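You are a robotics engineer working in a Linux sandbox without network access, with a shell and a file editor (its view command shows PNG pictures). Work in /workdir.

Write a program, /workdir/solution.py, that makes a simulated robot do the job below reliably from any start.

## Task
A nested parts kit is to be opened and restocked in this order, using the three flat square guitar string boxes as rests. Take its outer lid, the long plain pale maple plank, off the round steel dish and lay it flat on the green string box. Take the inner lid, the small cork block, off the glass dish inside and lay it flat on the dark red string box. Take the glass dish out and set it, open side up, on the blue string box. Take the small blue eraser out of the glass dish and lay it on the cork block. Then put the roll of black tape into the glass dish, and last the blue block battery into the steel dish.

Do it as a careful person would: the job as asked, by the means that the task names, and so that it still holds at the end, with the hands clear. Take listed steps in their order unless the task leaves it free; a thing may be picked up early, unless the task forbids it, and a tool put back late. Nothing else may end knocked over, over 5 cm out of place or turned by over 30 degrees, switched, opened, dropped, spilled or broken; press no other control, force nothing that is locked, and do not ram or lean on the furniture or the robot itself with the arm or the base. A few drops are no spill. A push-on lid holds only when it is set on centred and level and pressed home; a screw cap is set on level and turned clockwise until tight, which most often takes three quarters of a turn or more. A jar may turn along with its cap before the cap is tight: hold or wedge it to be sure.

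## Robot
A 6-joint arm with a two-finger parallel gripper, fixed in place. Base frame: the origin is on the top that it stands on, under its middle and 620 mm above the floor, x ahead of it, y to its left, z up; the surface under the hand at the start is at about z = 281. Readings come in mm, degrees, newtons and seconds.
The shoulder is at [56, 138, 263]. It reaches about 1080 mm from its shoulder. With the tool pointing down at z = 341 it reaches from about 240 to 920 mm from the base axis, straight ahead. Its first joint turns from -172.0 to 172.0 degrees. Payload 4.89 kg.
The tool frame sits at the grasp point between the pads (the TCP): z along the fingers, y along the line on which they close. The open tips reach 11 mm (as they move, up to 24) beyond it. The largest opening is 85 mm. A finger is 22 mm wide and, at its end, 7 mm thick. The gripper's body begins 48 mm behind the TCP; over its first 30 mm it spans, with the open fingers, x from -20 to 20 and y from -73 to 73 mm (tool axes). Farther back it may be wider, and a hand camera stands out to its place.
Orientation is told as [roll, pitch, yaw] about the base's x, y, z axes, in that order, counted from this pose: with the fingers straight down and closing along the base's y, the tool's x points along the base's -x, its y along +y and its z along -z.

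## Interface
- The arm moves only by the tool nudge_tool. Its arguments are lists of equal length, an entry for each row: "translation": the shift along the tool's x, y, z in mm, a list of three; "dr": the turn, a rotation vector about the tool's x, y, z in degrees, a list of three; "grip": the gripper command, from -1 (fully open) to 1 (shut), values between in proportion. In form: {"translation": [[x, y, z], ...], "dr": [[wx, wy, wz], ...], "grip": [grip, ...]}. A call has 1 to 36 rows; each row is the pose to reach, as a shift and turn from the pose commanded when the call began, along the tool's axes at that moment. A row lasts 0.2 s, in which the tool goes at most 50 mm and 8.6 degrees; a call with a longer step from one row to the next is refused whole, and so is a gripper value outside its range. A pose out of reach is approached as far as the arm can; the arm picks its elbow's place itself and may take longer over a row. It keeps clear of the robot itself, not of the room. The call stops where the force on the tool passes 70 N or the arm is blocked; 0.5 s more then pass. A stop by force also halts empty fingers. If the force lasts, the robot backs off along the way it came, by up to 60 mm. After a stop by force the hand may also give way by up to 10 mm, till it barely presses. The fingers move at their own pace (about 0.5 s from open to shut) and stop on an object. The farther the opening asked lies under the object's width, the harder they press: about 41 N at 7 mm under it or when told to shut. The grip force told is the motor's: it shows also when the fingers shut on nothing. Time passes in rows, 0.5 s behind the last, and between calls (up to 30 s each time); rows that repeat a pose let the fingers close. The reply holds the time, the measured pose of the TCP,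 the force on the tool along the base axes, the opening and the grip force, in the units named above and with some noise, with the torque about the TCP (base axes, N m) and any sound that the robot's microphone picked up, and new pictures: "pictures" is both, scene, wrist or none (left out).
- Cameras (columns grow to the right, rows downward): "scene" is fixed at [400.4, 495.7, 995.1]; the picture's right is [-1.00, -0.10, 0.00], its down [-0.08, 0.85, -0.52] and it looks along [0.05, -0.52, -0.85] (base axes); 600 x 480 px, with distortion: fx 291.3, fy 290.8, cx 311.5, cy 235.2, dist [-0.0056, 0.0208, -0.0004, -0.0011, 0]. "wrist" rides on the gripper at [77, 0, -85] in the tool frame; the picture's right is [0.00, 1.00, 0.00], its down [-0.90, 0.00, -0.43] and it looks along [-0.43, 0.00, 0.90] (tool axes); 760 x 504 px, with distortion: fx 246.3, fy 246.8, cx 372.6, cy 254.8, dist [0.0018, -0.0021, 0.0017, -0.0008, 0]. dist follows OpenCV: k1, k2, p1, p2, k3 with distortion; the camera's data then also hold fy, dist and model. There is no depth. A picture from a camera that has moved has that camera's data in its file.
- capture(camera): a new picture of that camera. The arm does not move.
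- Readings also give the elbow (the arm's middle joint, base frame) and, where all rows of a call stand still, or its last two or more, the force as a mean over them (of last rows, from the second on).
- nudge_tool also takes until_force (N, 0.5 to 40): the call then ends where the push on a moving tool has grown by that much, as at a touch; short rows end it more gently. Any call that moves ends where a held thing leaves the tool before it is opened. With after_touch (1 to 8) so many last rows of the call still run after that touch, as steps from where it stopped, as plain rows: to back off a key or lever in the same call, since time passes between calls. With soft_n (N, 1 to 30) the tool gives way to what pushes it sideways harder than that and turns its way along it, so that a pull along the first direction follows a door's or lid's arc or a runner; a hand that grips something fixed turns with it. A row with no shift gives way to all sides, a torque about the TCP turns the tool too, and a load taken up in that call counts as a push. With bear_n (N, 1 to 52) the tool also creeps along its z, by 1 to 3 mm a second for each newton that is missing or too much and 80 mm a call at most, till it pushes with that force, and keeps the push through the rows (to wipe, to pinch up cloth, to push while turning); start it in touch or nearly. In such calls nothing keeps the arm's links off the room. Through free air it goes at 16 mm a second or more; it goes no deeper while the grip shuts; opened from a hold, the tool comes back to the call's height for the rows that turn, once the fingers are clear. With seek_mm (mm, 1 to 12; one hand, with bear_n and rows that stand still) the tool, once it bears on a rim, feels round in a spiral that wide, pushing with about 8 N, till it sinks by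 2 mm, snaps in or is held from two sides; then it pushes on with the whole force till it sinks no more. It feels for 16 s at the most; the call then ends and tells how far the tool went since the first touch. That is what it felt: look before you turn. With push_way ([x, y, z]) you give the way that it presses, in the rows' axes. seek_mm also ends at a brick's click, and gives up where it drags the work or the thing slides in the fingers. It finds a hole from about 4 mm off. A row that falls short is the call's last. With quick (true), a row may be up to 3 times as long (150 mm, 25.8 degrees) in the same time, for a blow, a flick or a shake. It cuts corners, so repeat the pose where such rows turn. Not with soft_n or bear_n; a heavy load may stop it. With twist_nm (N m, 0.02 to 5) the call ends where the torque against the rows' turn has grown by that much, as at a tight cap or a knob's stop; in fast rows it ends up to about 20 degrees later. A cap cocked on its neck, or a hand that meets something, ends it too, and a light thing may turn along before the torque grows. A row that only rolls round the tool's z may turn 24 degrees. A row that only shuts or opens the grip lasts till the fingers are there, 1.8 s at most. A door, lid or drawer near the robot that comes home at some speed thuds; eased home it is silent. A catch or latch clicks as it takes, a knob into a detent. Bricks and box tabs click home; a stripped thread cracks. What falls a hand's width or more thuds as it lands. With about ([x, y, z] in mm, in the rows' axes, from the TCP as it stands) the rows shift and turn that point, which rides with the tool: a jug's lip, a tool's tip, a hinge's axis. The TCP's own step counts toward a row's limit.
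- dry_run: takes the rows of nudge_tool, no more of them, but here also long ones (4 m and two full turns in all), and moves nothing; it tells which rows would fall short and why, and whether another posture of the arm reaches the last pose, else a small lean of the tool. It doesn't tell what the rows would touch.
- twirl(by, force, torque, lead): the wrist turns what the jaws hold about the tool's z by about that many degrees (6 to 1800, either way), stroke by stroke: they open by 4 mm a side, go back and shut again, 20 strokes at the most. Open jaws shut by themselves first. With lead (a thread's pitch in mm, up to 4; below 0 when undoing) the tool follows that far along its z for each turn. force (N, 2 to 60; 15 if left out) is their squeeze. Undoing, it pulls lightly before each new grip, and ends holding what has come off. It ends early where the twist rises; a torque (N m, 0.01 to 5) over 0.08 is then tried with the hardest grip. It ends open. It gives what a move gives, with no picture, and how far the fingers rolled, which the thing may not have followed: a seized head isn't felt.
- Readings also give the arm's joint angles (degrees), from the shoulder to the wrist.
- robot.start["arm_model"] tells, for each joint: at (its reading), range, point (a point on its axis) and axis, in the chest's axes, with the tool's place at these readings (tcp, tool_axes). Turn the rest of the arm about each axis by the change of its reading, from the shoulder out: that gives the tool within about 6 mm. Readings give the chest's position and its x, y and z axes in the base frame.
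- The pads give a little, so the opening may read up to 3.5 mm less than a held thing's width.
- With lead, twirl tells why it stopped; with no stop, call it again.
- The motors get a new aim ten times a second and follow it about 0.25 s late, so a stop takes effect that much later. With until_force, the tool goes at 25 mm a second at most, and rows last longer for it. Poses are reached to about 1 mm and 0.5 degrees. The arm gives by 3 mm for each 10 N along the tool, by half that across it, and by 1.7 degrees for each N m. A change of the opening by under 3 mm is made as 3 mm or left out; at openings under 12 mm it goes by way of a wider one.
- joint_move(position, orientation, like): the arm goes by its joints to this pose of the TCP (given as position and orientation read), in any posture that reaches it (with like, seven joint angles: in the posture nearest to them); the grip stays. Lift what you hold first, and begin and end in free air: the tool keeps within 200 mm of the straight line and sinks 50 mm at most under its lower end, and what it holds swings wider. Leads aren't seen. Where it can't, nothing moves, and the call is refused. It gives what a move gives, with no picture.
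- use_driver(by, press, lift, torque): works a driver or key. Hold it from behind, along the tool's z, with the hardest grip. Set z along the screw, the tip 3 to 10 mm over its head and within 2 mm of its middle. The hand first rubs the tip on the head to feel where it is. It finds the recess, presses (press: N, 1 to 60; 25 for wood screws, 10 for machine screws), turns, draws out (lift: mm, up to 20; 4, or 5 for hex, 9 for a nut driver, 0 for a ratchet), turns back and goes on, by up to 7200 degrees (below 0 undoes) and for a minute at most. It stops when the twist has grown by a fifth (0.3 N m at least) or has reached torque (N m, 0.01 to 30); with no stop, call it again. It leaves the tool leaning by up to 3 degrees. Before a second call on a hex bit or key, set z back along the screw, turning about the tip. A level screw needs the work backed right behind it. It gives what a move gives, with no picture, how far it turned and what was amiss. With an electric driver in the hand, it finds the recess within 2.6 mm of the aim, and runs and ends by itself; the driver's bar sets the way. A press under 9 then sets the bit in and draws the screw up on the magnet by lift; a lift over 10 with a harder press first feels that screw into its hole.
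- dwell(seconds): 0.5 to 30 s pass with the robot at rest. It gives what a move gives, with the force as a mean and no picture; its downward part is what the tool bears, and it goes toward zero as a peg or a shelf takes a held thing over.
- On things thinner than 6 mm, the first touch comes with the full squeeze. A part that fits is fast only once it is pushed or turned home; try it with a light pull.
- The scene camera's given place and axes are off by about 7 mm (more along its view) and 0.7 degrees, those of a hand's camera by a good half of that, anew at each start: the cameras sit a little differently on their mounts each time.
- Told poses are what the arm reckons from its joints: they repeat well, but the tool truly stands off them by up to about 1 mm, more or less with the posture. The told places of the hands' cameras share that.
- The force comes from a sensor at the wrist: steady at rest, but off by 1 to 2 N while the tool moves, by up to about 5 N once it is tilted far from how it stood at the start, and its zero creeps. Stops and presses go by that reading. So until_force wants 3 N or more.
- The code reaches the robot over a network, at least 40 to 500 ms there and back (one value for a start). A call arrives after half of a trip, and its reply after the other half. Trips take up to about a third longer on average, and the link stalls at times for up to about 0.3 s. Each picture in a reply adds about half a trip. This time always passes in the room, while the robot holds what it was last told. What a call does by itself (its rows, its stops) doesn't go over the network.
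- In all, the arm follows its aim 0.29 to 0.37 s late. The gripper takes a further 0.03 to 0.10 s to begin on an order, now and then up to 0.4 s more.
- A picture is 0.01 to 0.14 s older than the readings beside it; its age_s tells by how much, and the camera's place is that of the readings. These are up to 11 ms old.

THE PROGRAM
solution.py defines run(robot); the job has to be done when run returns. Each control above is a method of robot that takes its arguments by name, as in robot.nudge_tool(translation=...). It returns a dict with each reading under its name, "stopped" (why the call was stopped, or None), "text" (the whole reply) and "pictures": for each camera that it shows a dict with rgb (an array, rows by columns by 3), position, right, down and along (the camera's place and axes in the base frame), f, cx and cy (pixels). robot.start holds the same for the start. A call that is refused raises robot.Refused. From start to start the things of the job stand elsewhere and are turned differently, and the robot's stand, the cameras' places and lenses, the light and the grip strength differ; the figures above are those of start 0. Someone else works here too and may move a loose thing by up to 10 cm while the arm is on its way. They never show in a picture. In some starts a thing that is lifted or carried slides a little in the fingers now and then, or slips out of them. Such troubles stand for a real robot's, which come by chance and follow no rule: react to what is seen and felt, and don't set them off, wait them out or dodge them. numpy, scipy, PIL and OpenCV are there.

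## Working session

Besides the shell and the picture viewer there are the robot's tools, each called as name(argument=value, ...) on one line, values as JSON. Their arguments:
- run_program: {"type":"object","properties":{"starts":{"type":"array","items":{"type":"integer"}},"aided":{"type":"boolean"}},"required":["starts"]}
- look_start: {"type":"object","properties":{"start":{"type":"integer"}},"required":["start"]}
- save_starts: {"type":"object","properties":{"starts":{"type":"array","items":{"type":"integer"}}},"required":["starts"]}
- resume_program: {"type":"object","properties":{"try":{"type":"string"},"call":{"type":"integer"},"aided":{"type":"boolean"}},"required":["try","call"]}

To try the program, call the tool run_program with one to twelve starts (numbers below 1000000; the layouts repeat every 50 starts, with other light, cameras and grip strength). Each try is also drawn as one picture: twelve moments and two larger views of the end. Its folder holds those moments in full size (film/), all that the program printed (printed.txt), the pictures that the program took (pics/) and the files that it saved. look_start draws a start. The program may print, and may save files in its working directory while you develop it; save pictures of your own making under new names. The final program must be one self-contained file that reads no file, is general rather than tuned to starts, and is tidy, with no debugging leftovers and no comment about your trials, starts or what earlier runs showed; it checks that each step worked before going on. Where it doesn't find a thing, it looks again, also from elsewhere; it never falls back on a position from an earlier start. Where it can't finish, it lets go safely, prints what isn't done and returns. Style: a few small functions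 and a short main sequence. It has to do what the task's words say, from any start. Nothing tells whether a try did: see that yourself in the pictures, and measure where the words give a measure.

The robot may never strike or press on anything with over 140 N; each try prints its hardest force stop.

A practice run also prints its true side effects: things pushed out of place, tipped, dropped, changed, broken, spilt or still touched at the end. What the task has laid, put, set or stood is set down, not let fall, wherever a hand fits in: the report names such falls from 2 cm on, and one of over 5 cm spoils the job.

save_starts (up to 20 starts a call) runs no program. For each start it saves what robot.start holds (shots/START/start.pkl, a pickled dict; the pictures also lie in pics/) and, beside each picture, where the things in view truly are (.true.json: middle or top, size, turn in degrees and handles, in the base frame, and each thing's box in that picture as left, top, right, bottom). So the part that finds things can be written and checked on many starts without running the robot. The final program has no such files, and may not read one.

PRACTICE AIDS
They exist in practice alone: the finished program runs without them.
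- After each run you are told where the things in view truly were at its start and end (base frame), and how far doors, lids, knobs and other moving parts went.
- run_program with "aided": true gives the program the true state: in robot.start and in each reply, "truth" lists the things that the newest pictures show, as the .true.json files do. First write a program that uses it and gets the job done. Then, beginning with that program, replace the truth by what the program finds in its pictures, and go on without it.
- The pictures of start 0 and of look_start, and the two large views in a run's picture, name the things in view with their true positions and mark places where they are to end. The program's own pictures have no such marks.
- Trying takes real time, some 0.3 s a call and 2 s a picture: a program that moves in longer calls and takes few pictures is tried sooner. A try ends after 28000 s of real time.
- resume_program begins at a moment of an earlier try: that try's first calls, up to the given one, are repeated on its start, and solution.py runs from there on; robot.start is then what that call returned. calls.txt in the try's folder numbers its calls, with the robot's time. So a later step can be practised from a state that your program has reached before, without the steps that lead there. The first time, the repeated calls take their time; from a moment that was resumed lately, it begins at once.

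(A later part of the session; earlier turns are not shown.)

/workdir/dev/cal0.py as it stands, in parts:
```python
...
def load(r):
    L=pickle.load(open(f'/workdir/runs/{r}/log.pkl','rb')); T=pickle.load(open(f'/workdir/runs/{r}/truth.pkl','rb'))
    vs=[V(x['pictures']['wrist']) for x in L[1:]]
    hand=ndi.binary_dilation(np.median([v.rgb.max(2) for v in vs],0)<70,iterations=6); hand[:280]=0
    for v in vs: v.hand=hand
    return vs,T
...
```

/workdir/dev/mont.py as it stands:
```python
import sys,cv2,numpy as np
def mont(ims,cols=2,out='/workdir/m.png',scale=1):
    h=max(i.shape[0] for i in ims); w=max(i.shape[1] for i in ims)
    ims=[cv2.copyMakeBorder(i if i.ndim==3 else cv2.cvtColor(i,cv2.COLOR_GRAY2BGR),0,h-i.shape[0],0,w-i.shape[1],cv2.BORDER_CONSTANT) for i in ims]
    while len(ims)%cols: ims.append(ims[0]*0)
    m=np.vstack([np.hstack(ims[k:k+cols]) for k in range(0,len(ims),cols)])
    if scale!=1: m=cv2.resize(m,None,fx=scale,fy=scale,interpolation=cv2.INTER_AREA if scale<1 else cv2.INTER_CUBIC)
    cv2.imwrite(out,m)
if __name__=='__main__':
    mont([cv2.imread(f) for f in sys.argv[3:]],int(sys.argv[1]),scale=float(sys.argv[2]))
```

View /workdir/m.png

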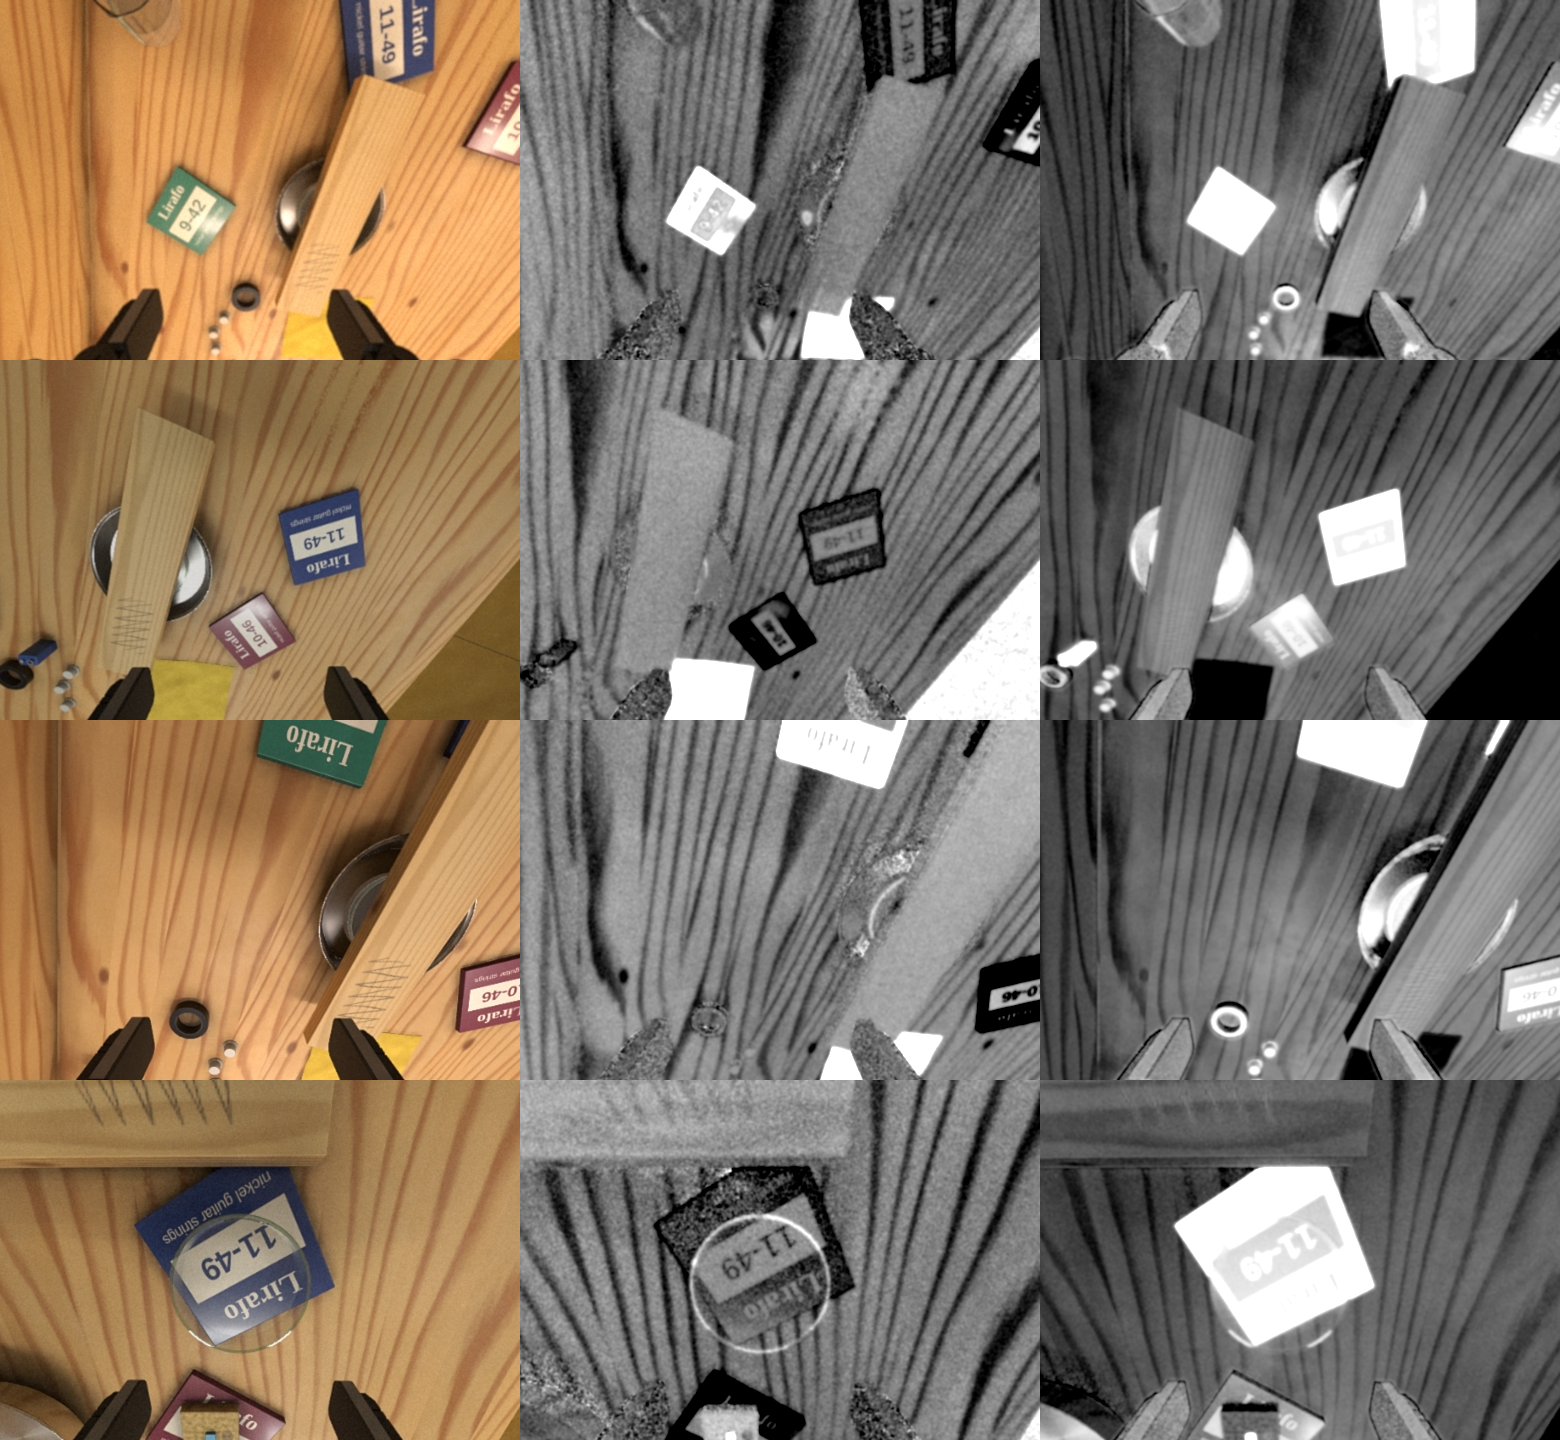

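```bash
cd /workdir; mkdir -p src; cat > src/a_head.py <<'E'
"""Opens the nested parts kit and restocks it.

The hand camera first surveys the bench: the pictures calibrate the camera's mount and give
the back board and the heights of the clutter. Each step then looks for its two things,
moves one onto the other, and looks again; it is repeated until it is seen to hold.
Lengths are in mm and angles in degrees, in the base frame.
"""
from dataclasses import dataclass, replace
from itertools import product

import cv2
import numpy as np
from scipy import ndimage
from scipy.spatial.transform import Rotation

UP = np.array([0.0, 0.0, 1.0])
FINGERS_DOWN = np.diag([-1.0, 1.0, -1.0])
NOMINAL_BENCH = 281.0


class Unfinished(Exception):
    """The job cannot be carried on."""


class Setback(Exception):
    """One attempt at a step went wrong; another may work."""


def turn(vector):
    """The rotation matrix of a rotation vector."""
    return Rotation.from_rotvec(vector, degrees=True).as_matrix()


def turn_vector(matrix):
    return Rotation.from_matrix(matrix).as_rotvec(degrees=True)


def heading(angle):
    return np.array([np.cos(np.radians(angle)), np.sin(np.radians(angle)), 0.0])


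def bearing(vector):
    return np.degrees(np.arctan2(vector[1], vector[0]))


def apart(a, b):
    """The level distance between two points."""
    return np.hypot(a[0] - b[0], a[1] - b[1])


def level_grid(centre, reach, step):
    """A level square of points around the centre, indexed by [y, x]."""
    side = np.arange(-round(reach / step), round(reach / step) + 1) * step
    x, y = np.meshgrid(side, side)
    return (np.dstack([x, y, 0 * x]) + centre).astype(np.float32)


def ramp(value, zero, one):
    return np.clip((value - zero) / (one - zero), 0, 1)


def blur(image, sigma):
    return cv2.GaussianBlur(image, (int(4 * sigma) | 1,) * 2, sigma)


E
cat > src/c_view.py <<'E'
# ---------------------------------------------------------------- pictures

def fingertip(width):
    """How far the fingertips reach beyond the TCP at this opening."""
    return np.interp(width, [0, 24, 40, 56, 66, 76, 85], [24, 23.8, 22.5, 19.6, 17.2, 14, 11])


def hand_outlines(width, pad=6):
    """Corner points, in the tool frame, of the parts of the hand that its camera sees."""
    tip, inner = fingertip(width) + pad, width / 2 - pad
    finger = list(product((inner, inner + 12 + 2 * pad), (tip, tip - 48)))
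    linkage = [(inner - 2, tip - 38), (inner + 42, tip - 42), (80, -68), (0, -58)]
    palm = list(product((0, 48), (-40, -64)))
    return [np.array([(x, side * y, z) for y, z in part for x in (-half - pad, half + pad)])
            for part, half in ((finger, 11), (linkage, 20), (palm, 24)) for side in (-1, 1)]


class View:
    """A picture with its camera. Colours are kept as log ratios to the bench's wood:
    how much greener, bluer and lighter a pixel is; hidden pixels are NaN."""

    def __init__(self, picture, mount=np.zeros(6), hiding=()):
        self.picture = picture
        self.remount(mount)
        rgb = blur(picture["rgb"].astype(np.float32), 0.8) + 6
        red, green, blue = np.moveaxis(rgb, 2, 0)
        wooden = (red > green) & (green > 1.2 * blue) & (green < 2.1 * blue) & (red > 80)
        wood = np.median(rgb[wooden] if wooden.any() else rgb[0], axis=0)
        red, green, blue = np.moveaxis(np.log(rgb / wood), 2, 0)
        self.colour = np.dstack([green - red - 0.36 * (blue - red), blue - red, green])
        for corners in hiding:
            pixels = np.stack(self.project(corners), -1).clip(-5000, 5000).astype(np.int32)
            cv2.fillConvexPoly(self.colour, cv2.convexHull(pixels), (np.nan,) * 3)

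    def remount(self, mount):
        """Corrects the camera's told place by a shift and a turn in its own axes."""
        axes = np.array([self.picture[k] for k in ("right", "down", "along")], float).T
        self.eye = np.array(self.picture["position"], float) + axes @ mount[:3]
        self.axes = axes @ turn(mount[3:])

    def project(self, points):
        lens = self.picture
        k1, k2, p1, p2, k3 = (float(k) for k in lens.get("dist", np.zeros(5)))
        local = (points - np.float32(self.eye)).astype(np.float32) @ np.float32(self.axes)
        depth = np.maximum(local[..., 2], 1)
        x, y = local[..., 0] / depth, local[..., 1] / depth
        r = x * x + y * y
        near = r < 6
        radial = r * (k1 + r * (k2 + r * k3))
        dx = x * radial + 2 * p1 * x * y + p2 * (r + 2 * x * x)
        dy = y * radial + 2 * p2 * x * y + p1 * (r + 2 * y * y)
        return (float(lens["f"]) * (x + near * dx) + float(lens["cx"]),
                float(lens.get("fy", lens["f"])) * (y + near * dy) + float(lens["cy"]))

    def sample(self, grid, image=None):
        """What the picture, or a map of the same size, shows at a grid of points."""
        image = self.colour if image is None else np.float32(image)
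        return cv2.remap(image, *self.project(grid), cv2.INTER_LINEAR, borderValue=(np.nan,) * 4)


E
cat > src/e_survey.py <<'E'
# ---------------------------------------------------------------- the surroundings

def grain(view, grid, sigma):
    """The wood grain that a view shows on a plane, free of shading."""
    colour = view.sample(grid)
    pattern = blur(colour[..., 0] + 0.36 * colour[..., 1] + 0.3 * colour[..., 2], sigma)
    pattern[~(is_wood(*np.moveaxis(colour, 2, 0)) > 0.5)] = np.nan
    return pattern - blur(pattern, 2 * sigma)


def calibrate(views, centre):
    """The correction of the camera's mount with which all views agree on the bench's grain."""
    grid = level_grid(centre, 330, 2.0)

    def mismatch(mount, sigma):
        for view in views:
            view.remount(mount)
        seen = np.ma.masked_invalid([grain(view, grid, sigma)[::2, ::2] for view in views])
        return (seen - seen.mean(0)).filled(np.nan)

    mount, probes = np.zeros(6), np.diag([0.5, 0.5, 0.5, 0.1, 0.1, 0.1])
    for sigma in (3, 3, 2, 2, 1.5, 1, 1, 1):
        error = mismatch(mount, sigma)
        slopes = np.stack([mismatch(mount + probe, sigma) - error for probe in probes], -1)
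        usable = np.isfinite(slopes).all(-1)
        spread = ndimage.uniform_filter(np.nan_to_num(error) ** 2, (1, 7, 7))[usable]
        weight = 1 / (spread + np.median(spread) + 1e-8)
        step = np.linalg.lstsq(slopes[usable] * weight[:, None], -error[usable] * weight)[0]
        mount = mount + 1.5 * step @ probes
    for view in views:
        view.remount(mount)
    return mount


def find_back_board(views, centre):
    """The upright plane on whose grain the views agree best: (normal, offset), with
    point @ normal - offset as the distance in front of it."""
    grid = level_grid(centre, 600, 3.0)
    patterns = []
    for view in views:
        green = blur(view.colour[..., 0], 1)
        green[~(is_wood(*np.moveaxis(view.colour, 2, 0)) > 0.5)] = np.nan
        patterns.append(np.clip(green - blur(green, 5), -0.02, 0.02))
    votes = np.zeros(grid.shape[:2])
    for height in range(40, 220, 3):
        seen = np.nan_to_num([v.sample(grid + np.float32(height * UP), p)
                              for v, p in zip(views, patterns)])
        votes += seen.sum(0) ** 2 - (seen ** 2).sum(0)
    lines = []
    for angle in np.arange(0, 180, 0.5):
        bins = np.rint((grid - centre) @ heading(angle)).astype(int).ravel() + 900
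        total = ndimage.gaussian_filter1d(np.bincount(bins, votes.ravel()), 3)
        lines.append((total.max(), angle, total.argmax() - 900))
    _, angle, distance = max(lines)
    normal = heading(angle + 180 * (distance > 0))
    return normal, centre @ normal - abs(distance), votes


E
cat > src/b_things.py <<'E'
def is_wood(green, blue, light):
    return (ramp(green, 0.07, 0.04) * ramp(green + 0.25 * np.minimum(-blue, 0), -0.16, -0.12)
            * ramp(blue, 0.42, 0.3) * ramp(light, -1.2, -0.9))


E
cat > dev/data.py <<'E'
import pickle,glob,os,sys,time,numpy as np,cv2,types,warnings
sys.path.insert(0,'/workdir/dev')
from mont import mont
np.set_printoptions(precision=1,suppress=True,linewidth=200)
S=types.ModuleType('S'); sys.modules['S']=S
exec(compile(''.join(open(f).read() for f in sorted(glob.glob('/workdir/src/*.py'))),'sol','exec'),S.__dict__)
def Rof(rep): return S.Rotation.from_euler('xyz',rep['orientation'],degrees=True).as_matrix()@S.FINGERS_DOWN
def survey(d,mount=np.zeros(6)):
    L=pickle.load(open(f'{d}/log.pkl','rb')); T=pickle.load(open(f'{d}/truth.pkl','rb'))
    return [S.View(x['pictures']['wrist'],mount,[c@Rof(x).T+x['position'] for c in S.hand_outlines(x['gripper_width'])]) for x in L[1:]],T
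def show(v): 
    im=v.picture['rgb'][:,:,::-1].copy(); k=np.isnan(v.colour[...,0]); im[k]=im[k]//2+np.uint8([100,0,0]); return im
E
cat > dev/t2.py <<'E'
from data import *
ims=[]
for d in sorted(glob.glob('/workdir/runs/009_*')):
    vs,T=survey(d); c=np.array(T['maple blank']['centre']); c[2]=281; t=time.time()
    m5=S.calibrate(vs[:5],c); t1=time.time()-t; n,o,votes=S.find_back_board(vs[:5],c); t2=time.time()-t-t1
    m=S.calibrate(vs,c); pickle.dump(m,open(d+'/m.pkl','wb'))
    with np.printoptions(precision=2): print(d[-8:],m5,m-m5,'wall',(S.bearing(n)-T['maple blank']['yaw'])%360,round(c@n-o,1),round(t1),round(t2))
    if len(ims)<6: ims+=[show(vs[1]),np.clip(128+votes/votes.max()*200,0,255).astype('u1')][:1+(len(ims)<4)]
mont(ims,3,scale=.7)
E
cd dev; python3 t2.py
```

```text
9_start0 [ 0.5   2.45  4.62  0.43  0.02 -0.32] [ 1.01 -1.4   0.04 -0.23 -0.11  0.11] wall 270.0 348.0 1 2
_start18 [ 0.83  2.43 -4.19  0.48  0.3  -0.46] [-0.35 -0.91 -1.67 -0.18 -0.   -0.  ] wall 270.0 344.0 1 1
_start26 [2.24 0.26 0.42 0.46 0.17 0.24] [-0.77 -3.08 -0.65 -0.44  0.12 -0.04] wall 270.0 346.0 1 2
_start31 [ 1.18  2.04  2.69  0.23 -0.05 -0.18] [-0.41 -0.61 -0.54 -0.1   0.06 -0.04] wall 270.0 344.0 1 2
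_start34 [-0.32  1.55  1.83  0.07  0.32 -0.4 ] [-0.73 -0.78 -0.77 -0.12  0.08 -0.1 ] wall 270.0 345.0 1 2
_start35 [-0.5   7.23 -4.22  0.16  0.2  -0.21] [ 0.05 -1.24 -0.32 -0.16  0.04 -0.11] wall 270.0 344.0 1 2
9_start7 [ 3.69 -1.4   3.3   0.49 -0.08 -0.54] [-0.36 -0.94 -0.02 -0.13  0.06 -0.06] wall 270.0 346.0 1 2
9_start8 [-2.17  3.49  7.38  0.07 -0.27 -0.06] [ 1.77 -2.48 -1.43 -0.31  0.11 -0.31] wall 269.5 344.0 1 2
```

View /workdir/m.png

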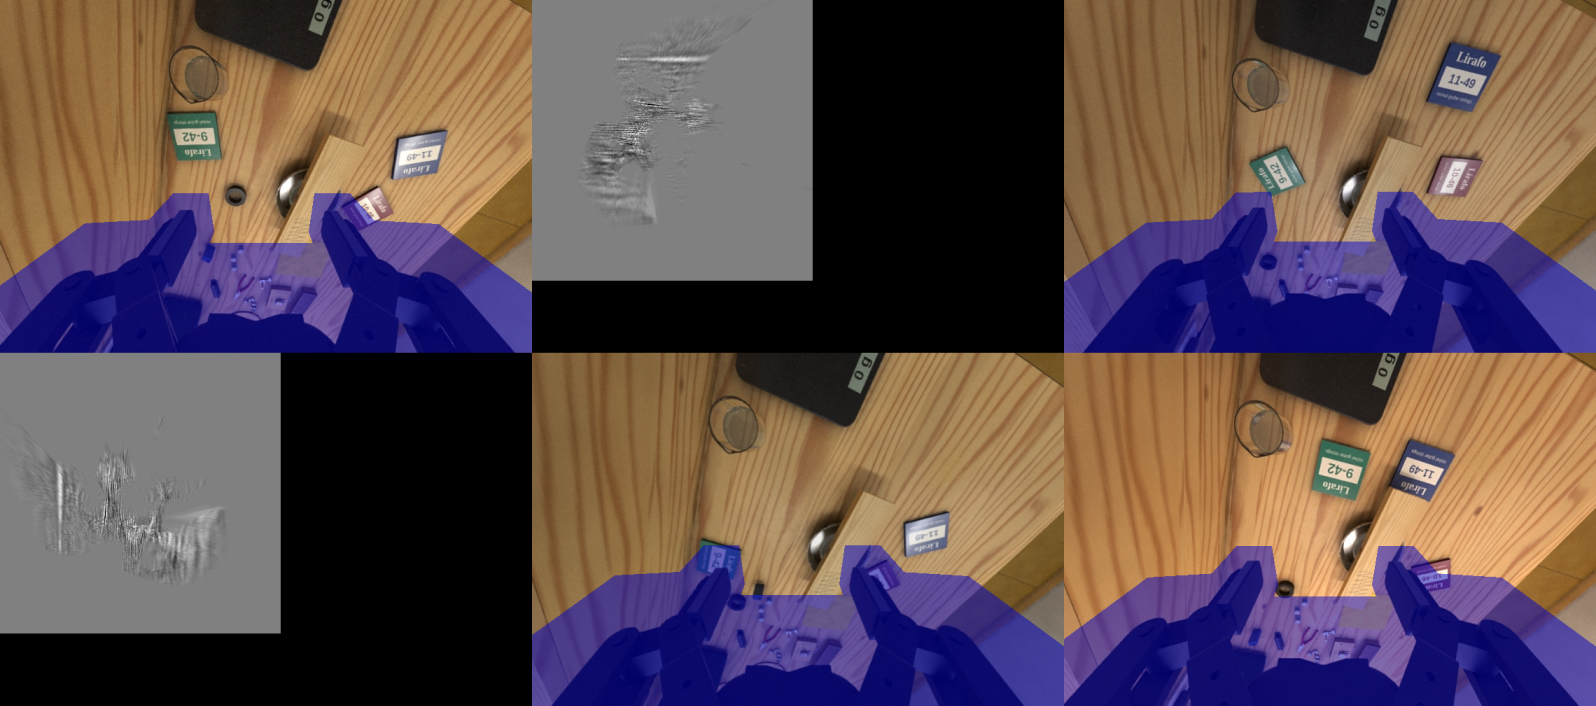

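```bash
cd /workdir; ls; ls src dev runs; for f in src/*.py; do echo "#### $f"; cat $f; done
```

```text
dev
m.png
pics
runs
shots
solution.py
src
start0
summ.py
summ2.py
dev:
base.py
cal0.py
colstat.py
data.py
mont.py
t1.py
t2.py

runs:
003_start0
004_start0
005_start0
006_start1
006_start20
006_start25
006_start29
007_start28
008_start1
009_start0
009_start18
009_start26
009_start31
009_start34
009_start35
009_start7
009_start8

src:
a_head.py
b_things.py
c_view.py
e_survey.py
#### src/a_head.py
"""Opens the nested parts kit and restocks it.

The hand camera first surveys the bench: the pictures calibrate the camera's mount and give
the back board and the heights of the clutter. Each step then looks for its two things,
moves one onto the other, and looks again; it is repeated until it is seen to hold.
Lengths are in mm and angles in degrees, in the base frame.
"""
from dataclasses import dataclass, replace
from itertools import product

import cv2
import numpy as np
from scipy import ndimage
from scipy.spatial.transform import Rotation

UP = np.array([0.0, 0.0, 1.0])
FINGERS_DOWN = np.diag([-1.0, 1.0, -1.0])
NOMINAL_BENCH = 281.0


class Unfinished(Exception):
    """The job cannot be carried on."""


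class Setback(Exception):
    """One attempt at a step went wrong; another may work."""


def turn(vector):
    """The rotation matrix of a rotation vector."""
    return Rotation.from_rotvec(vector, degrees=True).as_matrix()


def turn_vector(matrix):
    return Rotation.from_matrix(matrix).as_rotvec(degrees=True)


def heading(angle):
    return np.array([np.cos(np.radians(angle)), np.sin(np.radians(angle)), 0.0])


def bearing(vector):
    return np.degrees(np.arctan2(vector[1], vector[0]))


def apart(a, b):
    """The level distance between two points."""
    return np.hypot(a[0] - b[0], a[1] - b[1])


def level_grid(centre, reach, step):
    """A level square of points around the centre, indexed by [y, x]."""
    side = np.arange(-round(reach / step), round(reach / step) + 1) * step
    x, y = np.meshgrid(side, side)
    return (np.dstack([x, y, 0 * x]) + centre).astype(np.float32)


def ramp(value, zero, one):
    return np.clip((value - zero) / (one - zero), 0, 1)


def blur(image, sigma):
    return cv2.GaussianBlur(image, (int(4 * sigma) | 1,) * 2, sigma)


#### src/b_things.py
def is_wood(green, blue, light):
    return (ramp(green, 0.07, 0.04) * ramp(green + 0.25 * np.minimum(-blue, 0), -0.16, -0.12)
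            * ramp(blue, 0.42, 0.3) * ramp(light, -1.2, -0.9))


#### src/c_view.py
# ---------------------------------------------------------------- pictures

def fingertip(width):
    """How far the fingertips reach beyond the TCP at this opening."""
    return np.interp(width, [0, 24, 40, 56, 66, 76, 85], [24, 23.8, 22.5, 19.6, 17.2, 14, 11])


def hand_outlines(width, pad=6):
    """Corner points, in the tool frame, of the parts of the hand that its camera sees."""
    tip, inner = fingertip(width) + pad, width / 2 - pad
    finger = list(product((inner, inner + 12 + 2 * pad), (tip, tip - 48)))
    linkage = [(inner - 2, tip - 38), (inner + 42, tip - 42), (80, -68), (0, -58)]
    palm = list(product((0, 48), (-40, -64)))
    return [np.array([(x, side * y, z) for y, z in part for x in (-half - pad, half + pad)])
            for part, half in ((finger, 11), (linkage, 20), (palm, 24)) for side in (-1, 1)]


class View:
    """A picture with its camera. Colours are kept as log ratios to the bench's wood:
    how much greener, bluer and lighter a pixel is; hidden pixels are NaN."""

    def __init__(self, picture, mount=np.zeros(6), hiding=()):
        self.picture = picture
        self.remount(mount)
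        rgb = blur(picture["rgb"].astype(np.float32), 0.8) + 6
        red, green, blue = np.moveaxis(rgb, 2, 0)
        wooden = (red > green) & (green > 1.2 * blue) & (green < 2.1 * blue) & (red > 80)
        wood = np.median(rgb[wooden] if wooden.any() else rgb[0], axis=0)
        red, green, blue = np.moveaxis(np.log(rgb / wood), 2, 0)
        self.colour = np.dstack([green - red - 0.36 * (blue - red), blue - red, green])
        for corners in hiding:
            pixels = np.stack(self.project(corners), -1).clip(-5000, 5000).astype(np.int32)
            cv2.fillConvexPoly(self.colour, cv2.convexHull(pixels), (np.nan,) * 3)

    def remount(self, mount):
        """Corrects the camera's told place by a shift and a turn in its own axes."""
        axes = np.array([self.picture[k] for k in ("right", "down", "along")], float).T
        self.eye = np.array(self.picture["position"], float) + axes @ mount[:3]
        self.axes = axes @ turn(mount[3:])

    def project(self, points):
        lens = self.picture
        k1, k2, p1, p2, k3 = (float(k) for k in lens.get("dist", np.zeros(5)))
        local = (points - np.float32(self.eye)).astype(np.float32) @ np.float32(self.axes)
        depth = np.maximum(local[..., 2], 1)
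        x, y = local[..., 0] / depth, local[..., 1] / depth
        r = x * x + y * y
        near = r < 6
        radial = r * (k1 + r * (k2 + r * k3))
        dx = x * radial + 2 * p1 * x * y + p2 * (r + 2 * x * x)
        dy = y * radial + 2 * p2 * x * y + p1 * (r + 2 * y * y)
        return (float(lens["f"]) * (x + near * dx) + float(lens["cx"]),
                float(lens.get("fy", lens["f"])) * (y + near * dy) + float(lens["cy"]))

    def sample(self, grid, image=None):
        """What the picture, or a map of the same size, shows at a grid of points."""
        image = self.colour if image is None else np.float32(image)
        return cv2.remap(image, *self.project(grid), cv2.INTER_LINEAR, borderValue=(np.nan,) * 4)


#### src/e_survey.py
# ---------------------------------------------------------------- the surroundings

def grain(view, grid, sigma):
    """The wood grain that a view shows on a plane, free of shading."""
    colour = view.sample(grid)
    pattern = blur(colour[..., 0] + 0.36 * colour[..., 1] + 0.3 * colour[..., 2], sigma)
    pattern[~(is_wood(*np.moveaxis(colour, 2, 0)) > 0.5)] = np.nan
    return pattern - blur(pattern, 2 * sigma)


def calibrate(views, centre):
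    """The correction of the camera's mount with which all views agree on the bench's grain."""
    grid = level_grid(centre, 330, 2.0)

    def mismatch(mount, sigma):
        for view in views:
            view.remount(mount)
        seen = np.ma.masked_invalid([grain(view, grid, sigma)[::2, ::2] for view in views])
        return (seen - seen.mean(0)).filled(np.nan)

    mount, probes = np.zeros(6), np.diag([0.5, 0.5, 0.5, 0.1, 0.1, 0.1])
    for sigma in (3, 3, 2, 2, 1.5, 1, 1, 1):
        error = mismatch(mount, sigma)
        slopes = np.stack([mismatch(mount + probe, sigma) - error for probe in probes], -1)
        usable = np.isfinite(slopes).all(-1)
        spread = ndimage.uniform_filter(np.nan_to_num(error) ** 2, (1, 7, 7))[usable]
        weight = 1 / (spread + np.median(spread) + 1e-8)
        step = np.linalg.lstsq(slopes[usable] * weight[:, None], -error[usable] * weight)[0]
        mount = mount + 1.5 * step @ probes
    for view in views:
        view.remount(mount)
    return mount


def find_back_board(views, centre):
    """The upright plane on whose grain the views agree best: (normal, offset), with
    point @ normal - offset as the distance in front of it."""
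    grid = level_grid(centre, 600, 3.0)
    patterns = []
    for view in views:
        green = blur(view.colour[..., 0], 1)
        green[~(is_wood(*np.moveaxis(view.colour, 2, 0)) > 0.5)] = np.nan
        patterns.append(np.clip(green - blur(green, 5), -0.02, 0.02))
    votes = np.zeros(grid.shape[:2])
    for height in range(40, 220, 3):
        seen = np.nan_to_num([v.sample(grid + np.float32(height * UP), p)
                              for v, p in zip(views, patterns)])
        votes += seen.sum(0) ** 2 - (seen ** 2).sum(0)
    lines = []
    for angle in np.arange(0, 180, 0.5):
        bins = np.rint((grid - centre) @ heading(angle)).astype(int).ravel() + 900
        total = ndimage.gaussian_filter1d(np.bincount(bins, votes.ravel()), 3)
        lines.append((total.max(), angle, total.argmax() - 900))
    _, angle, distance = max(lines)
    normal = heading(angle + 180 * (distance > 0))
    return normal, centre @ normal - abs(distance), votes
```

```bash
cd /workdir; for f in dev/base.py dev/mont.py dev/data.py dev/t2.py solution.py; do echo "#### $f"; cat $f; done
```

```text
#### dev/base.py
import numpy as np, cv2, pickle, time, os
from scipy.spatial.transform import Rotation as Ro
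DOWN=np.diag([-1.,1,-1])
def rz(a): return Ro.from_euler('z',a,degrees=True).as_matrix()
def ry(a): return Ro.from_euler('y',a,degrees=True).as_matrix()
class Arm:
    def __init__(s,robot):
        s.r=robot; s.verbose=False; s.grip=-1; s.log=[]; s.truth={}; s.take(robot.start)
    def take(s,rep):
        if 'position' in rep:
            s.rep=rep
            s.p=np.array(rep['position'],float); s.R=Ro.from_euler('xyz',rep['orientation'],degrees=True).as_matrix()@DOWN
        tr=rep.get('truth')
        if tr:
            for t in (tr['things'] if isinstance(tr,dict) else tr): s.truth[t['name']]=t
        if rep.get('pictures'): s.log.append(rep)
        return rep
    def go(s,p=None,R=None,width=None,v=40,hold=0,**kw):
        p=s.p if p is None else np.array(p,float); R=s.R if R is None else R
        if width is not None: s.grip=float(np.clip(1-2*width/85,-1,1))
        d=s.R.T@(p-s.p); w=Ro.from_matrix(s.R.T@R).as_rotvec(degrees=True)
        n=int(max(1,np.ceil(np.linalg.norm(d)/v),np.ceil(np.linalg.norm(w)/8)))
        f=[(k+1)/n for k in range(n)]+[1]*hold
        rep=s.take(s.r.nudge_tool(translation=[(d*k).tolist() for k in f],dr=[(w*k).tolist() for k in f],grip=[s.grip]*len(f),**kw))
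        if s.verbose: print('go',np.round(p),rep['position'],rep['orientation'],rep['contact_force'],rep['gripper_width'],(rep['stopped'] or '')[:150])
        return rep
    def look(s,c='wrist'): return s.take(s.r.capture(camera=c))
    def save(s): pickle.dump(s.log,open('log.pkl','wb'))
#### dev/mont.py
import sys,cv2,numpy as np
def mont(ims,cols=2,out='/workdir/m.png',scale=1):
    h=max(i.shape[0] for i in ims); w=max(i.shape[1] for i in ims)
    ims=[cv2.copyMakeBorder(i if i.ndim==3 else cv2.cvtColor(i,cv2.COLOR_GRAY2BGR),0,h-i.shape[0],0,w-i.shape[1],cv2.BORDER_CONSTANT) for i in ims]
    while len(ims)%cols: ims.append(ims[0]*0)
    m=np.vstack([np.hstack(ims[k:k+cols]) for k in range(0,len(ims),cols)])
    if scale!=1: m=cv2.resize(m,None,fx=scale,fy=scale,interpolation=cv2.INTER_AREA if scale<1 else cv2.INTER_CUBIC)
    cv2.imwrite(out,m)
if __name__=='__main__':
    mont([cv2.imread(f) for f in sys.argv[3:]],int(sys.argv[1]),scale=float(sys.argv[2]))
#### dev/data.py
import pickle,glob,os,sys,time,numpy as np,cv2,types,warnings
sys.path.insert(0,'/workdir/dev')
from mont import mont
np.set_printoptions(precision=1,suppress=True,linewidth=200)
S=types.ModuleType('S'); sys.modules['S']=S
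exec(compile(''.join(open(f).read() for f in sorted(glob.glob('/workdir/src/*.py'))),'sol','exec'),S.__dict__)
def Rof(rep): return S.Rotation.from_euler('xyz',rep['orientation'],degrees=True).as_matrix()@S.FINGERS_DOWN
def survey(d,mount=np.zeros(6)):
    L=pickle.load(open(f'{d}/log.pkl','rb')); T=pickle.load(open(f'{d}/truth.pkl','rb'))
    return [S.View(x['pictures']['wrist'],mount,[c@Rof(x).T+x['position'] for c in S.hand_outlines(x['gripper_width'])]) for x in L[1:]],T
def show(v): 
    im=v.picture['rgb'][:,:,::-1].copy(); k=np.isnan(v.colour[...,0]); im[k]=im[k]//2+np.uint8([100,0,0]); return im
#### dev/t2.py
from data import *
ims=[]
for d in sorted(glob.glob('/workdir/runs/009_*')):
    vs,T=survey(d); c=np.array(T['maple blank']['centre']); c[2]=281; t=time.time()
    m5=S.calibrate(vs[:5],c); t1=time.time()-t; n,o,votes=S.find_back_board(vs[:5],c); t2=time.time()-t-t1
    m=S.calibrate(vs,c); pickle.dump(m,open(d+'/m.pkl','wb'))
    with np.printoptions(precision=2): print(d[-8:],m5,m-m5,'wall',(S.bearing(n)-T['maple blank']['yaw'])%360,round(c@n-o,1),round(t1),round(t2))
    if len(ims)<6: ims+=[show(vs[1]),np.clip(128+votes/votes.max()*200,0,255).astype('u1')][:1+(len(ims)<4)]
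mont(ims,3,scale=.7)
#### solution.py
import numpy as np, cv2, pickle, time, os
from scipy.spatial.transform import Rotation as Ro
DOWN=np.diag([-1.,1,-1])
def rz(a): return Ro.from_euler('z',a,degrees=True).as_matrix()
def ry(a): return Ro.from_euler('y',a,degrees=True).as_matrix()
class Arm:
    def __init__(s,robot):
        s.r=robot; s.verbose=False; s.grip=-1; s.log=[]; s.truth={}; s.take(robot.start)
    def take(s,rep):
        if 'position' in rep:
            s.rep=rep
            s.p=np.array(rep['position'],float); s.R=Ro.from_euler('xyz',rep['orientation'],degrees=True).as_matrix()@DOWN
        tr=rep.get('truth')
        if tr:
            for t in (tr['things'] if isinstance(tr,dict) else tr): s.truth[t['name']]=t
        if rep.get('pictures'): s.log.append(rep)
        return rep
    def go(s,p=None,R=None,width=None,v=40,hold=0,**kw):
        p=s.p if p is None else np.array(p,float); R=s.R if R is None else R
        if width is not None: s.grip=float(np.clip(1-2*width/85,-1,1))
        d=s.R.T@(p-s.p); w=Ro.from_matrix(s.R.T@R).as_rotvec(degrees=True)
        n=int(max(1,np.ceil(np.linalg.norm(d)/v),np.ceil(np.linalg.norm(w)/8)))
        f=[(k+1)/n for k in range(n)]+[1]*hold
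        rep=s.take(s.r.nudge_tool(translation=[(d*k).tolist() for k in f],dr=[(w*k).tolist() for k in f],grip=[s.grip]*len(f),**kw))
        if s.verbose: print('go',np.round(p),rep['position'],rep['orientation'],rep['contact_force'],rep['gripper_width'],(rep['stopped'] or '')[:150])
        return rep
    def look(s,c='wrist'): return s.take(s.r.capture(camera=c))
    def save(s): pickle.dump(s.log,open('log.pkl','wb'))
def run(robot):
    a=Arm(robot); T=a.truth
    c=np.array(T['maple blank']['centre']); c[2]=281
    b=np.degrees(np.arctan2(c[1],c[0]-60))
    for (u,v,h,yaw,tilt) in [(-140,40,300,0,0),(-140,-110,300,0,0),(-20,-120,280,0,0),(-30,-20,260,-65,0),(-30,20,260,65,0),(0,110,260,0,0),(130,60,220,0,15),(220,20,200,0,30),(220,-110,200,0,30),(200,-210,210,0,30),(110,-180,220,0,15),(20,-150,200,0,0)]:
        a.go(c+rz(b)@[u,v,h],rz(b+yaw)@ry(-tilt)@DOWN,hold=1,pictures='wrist')
    pickle.dump(T,open('truth.pkl','wb'))
    a.save()
```

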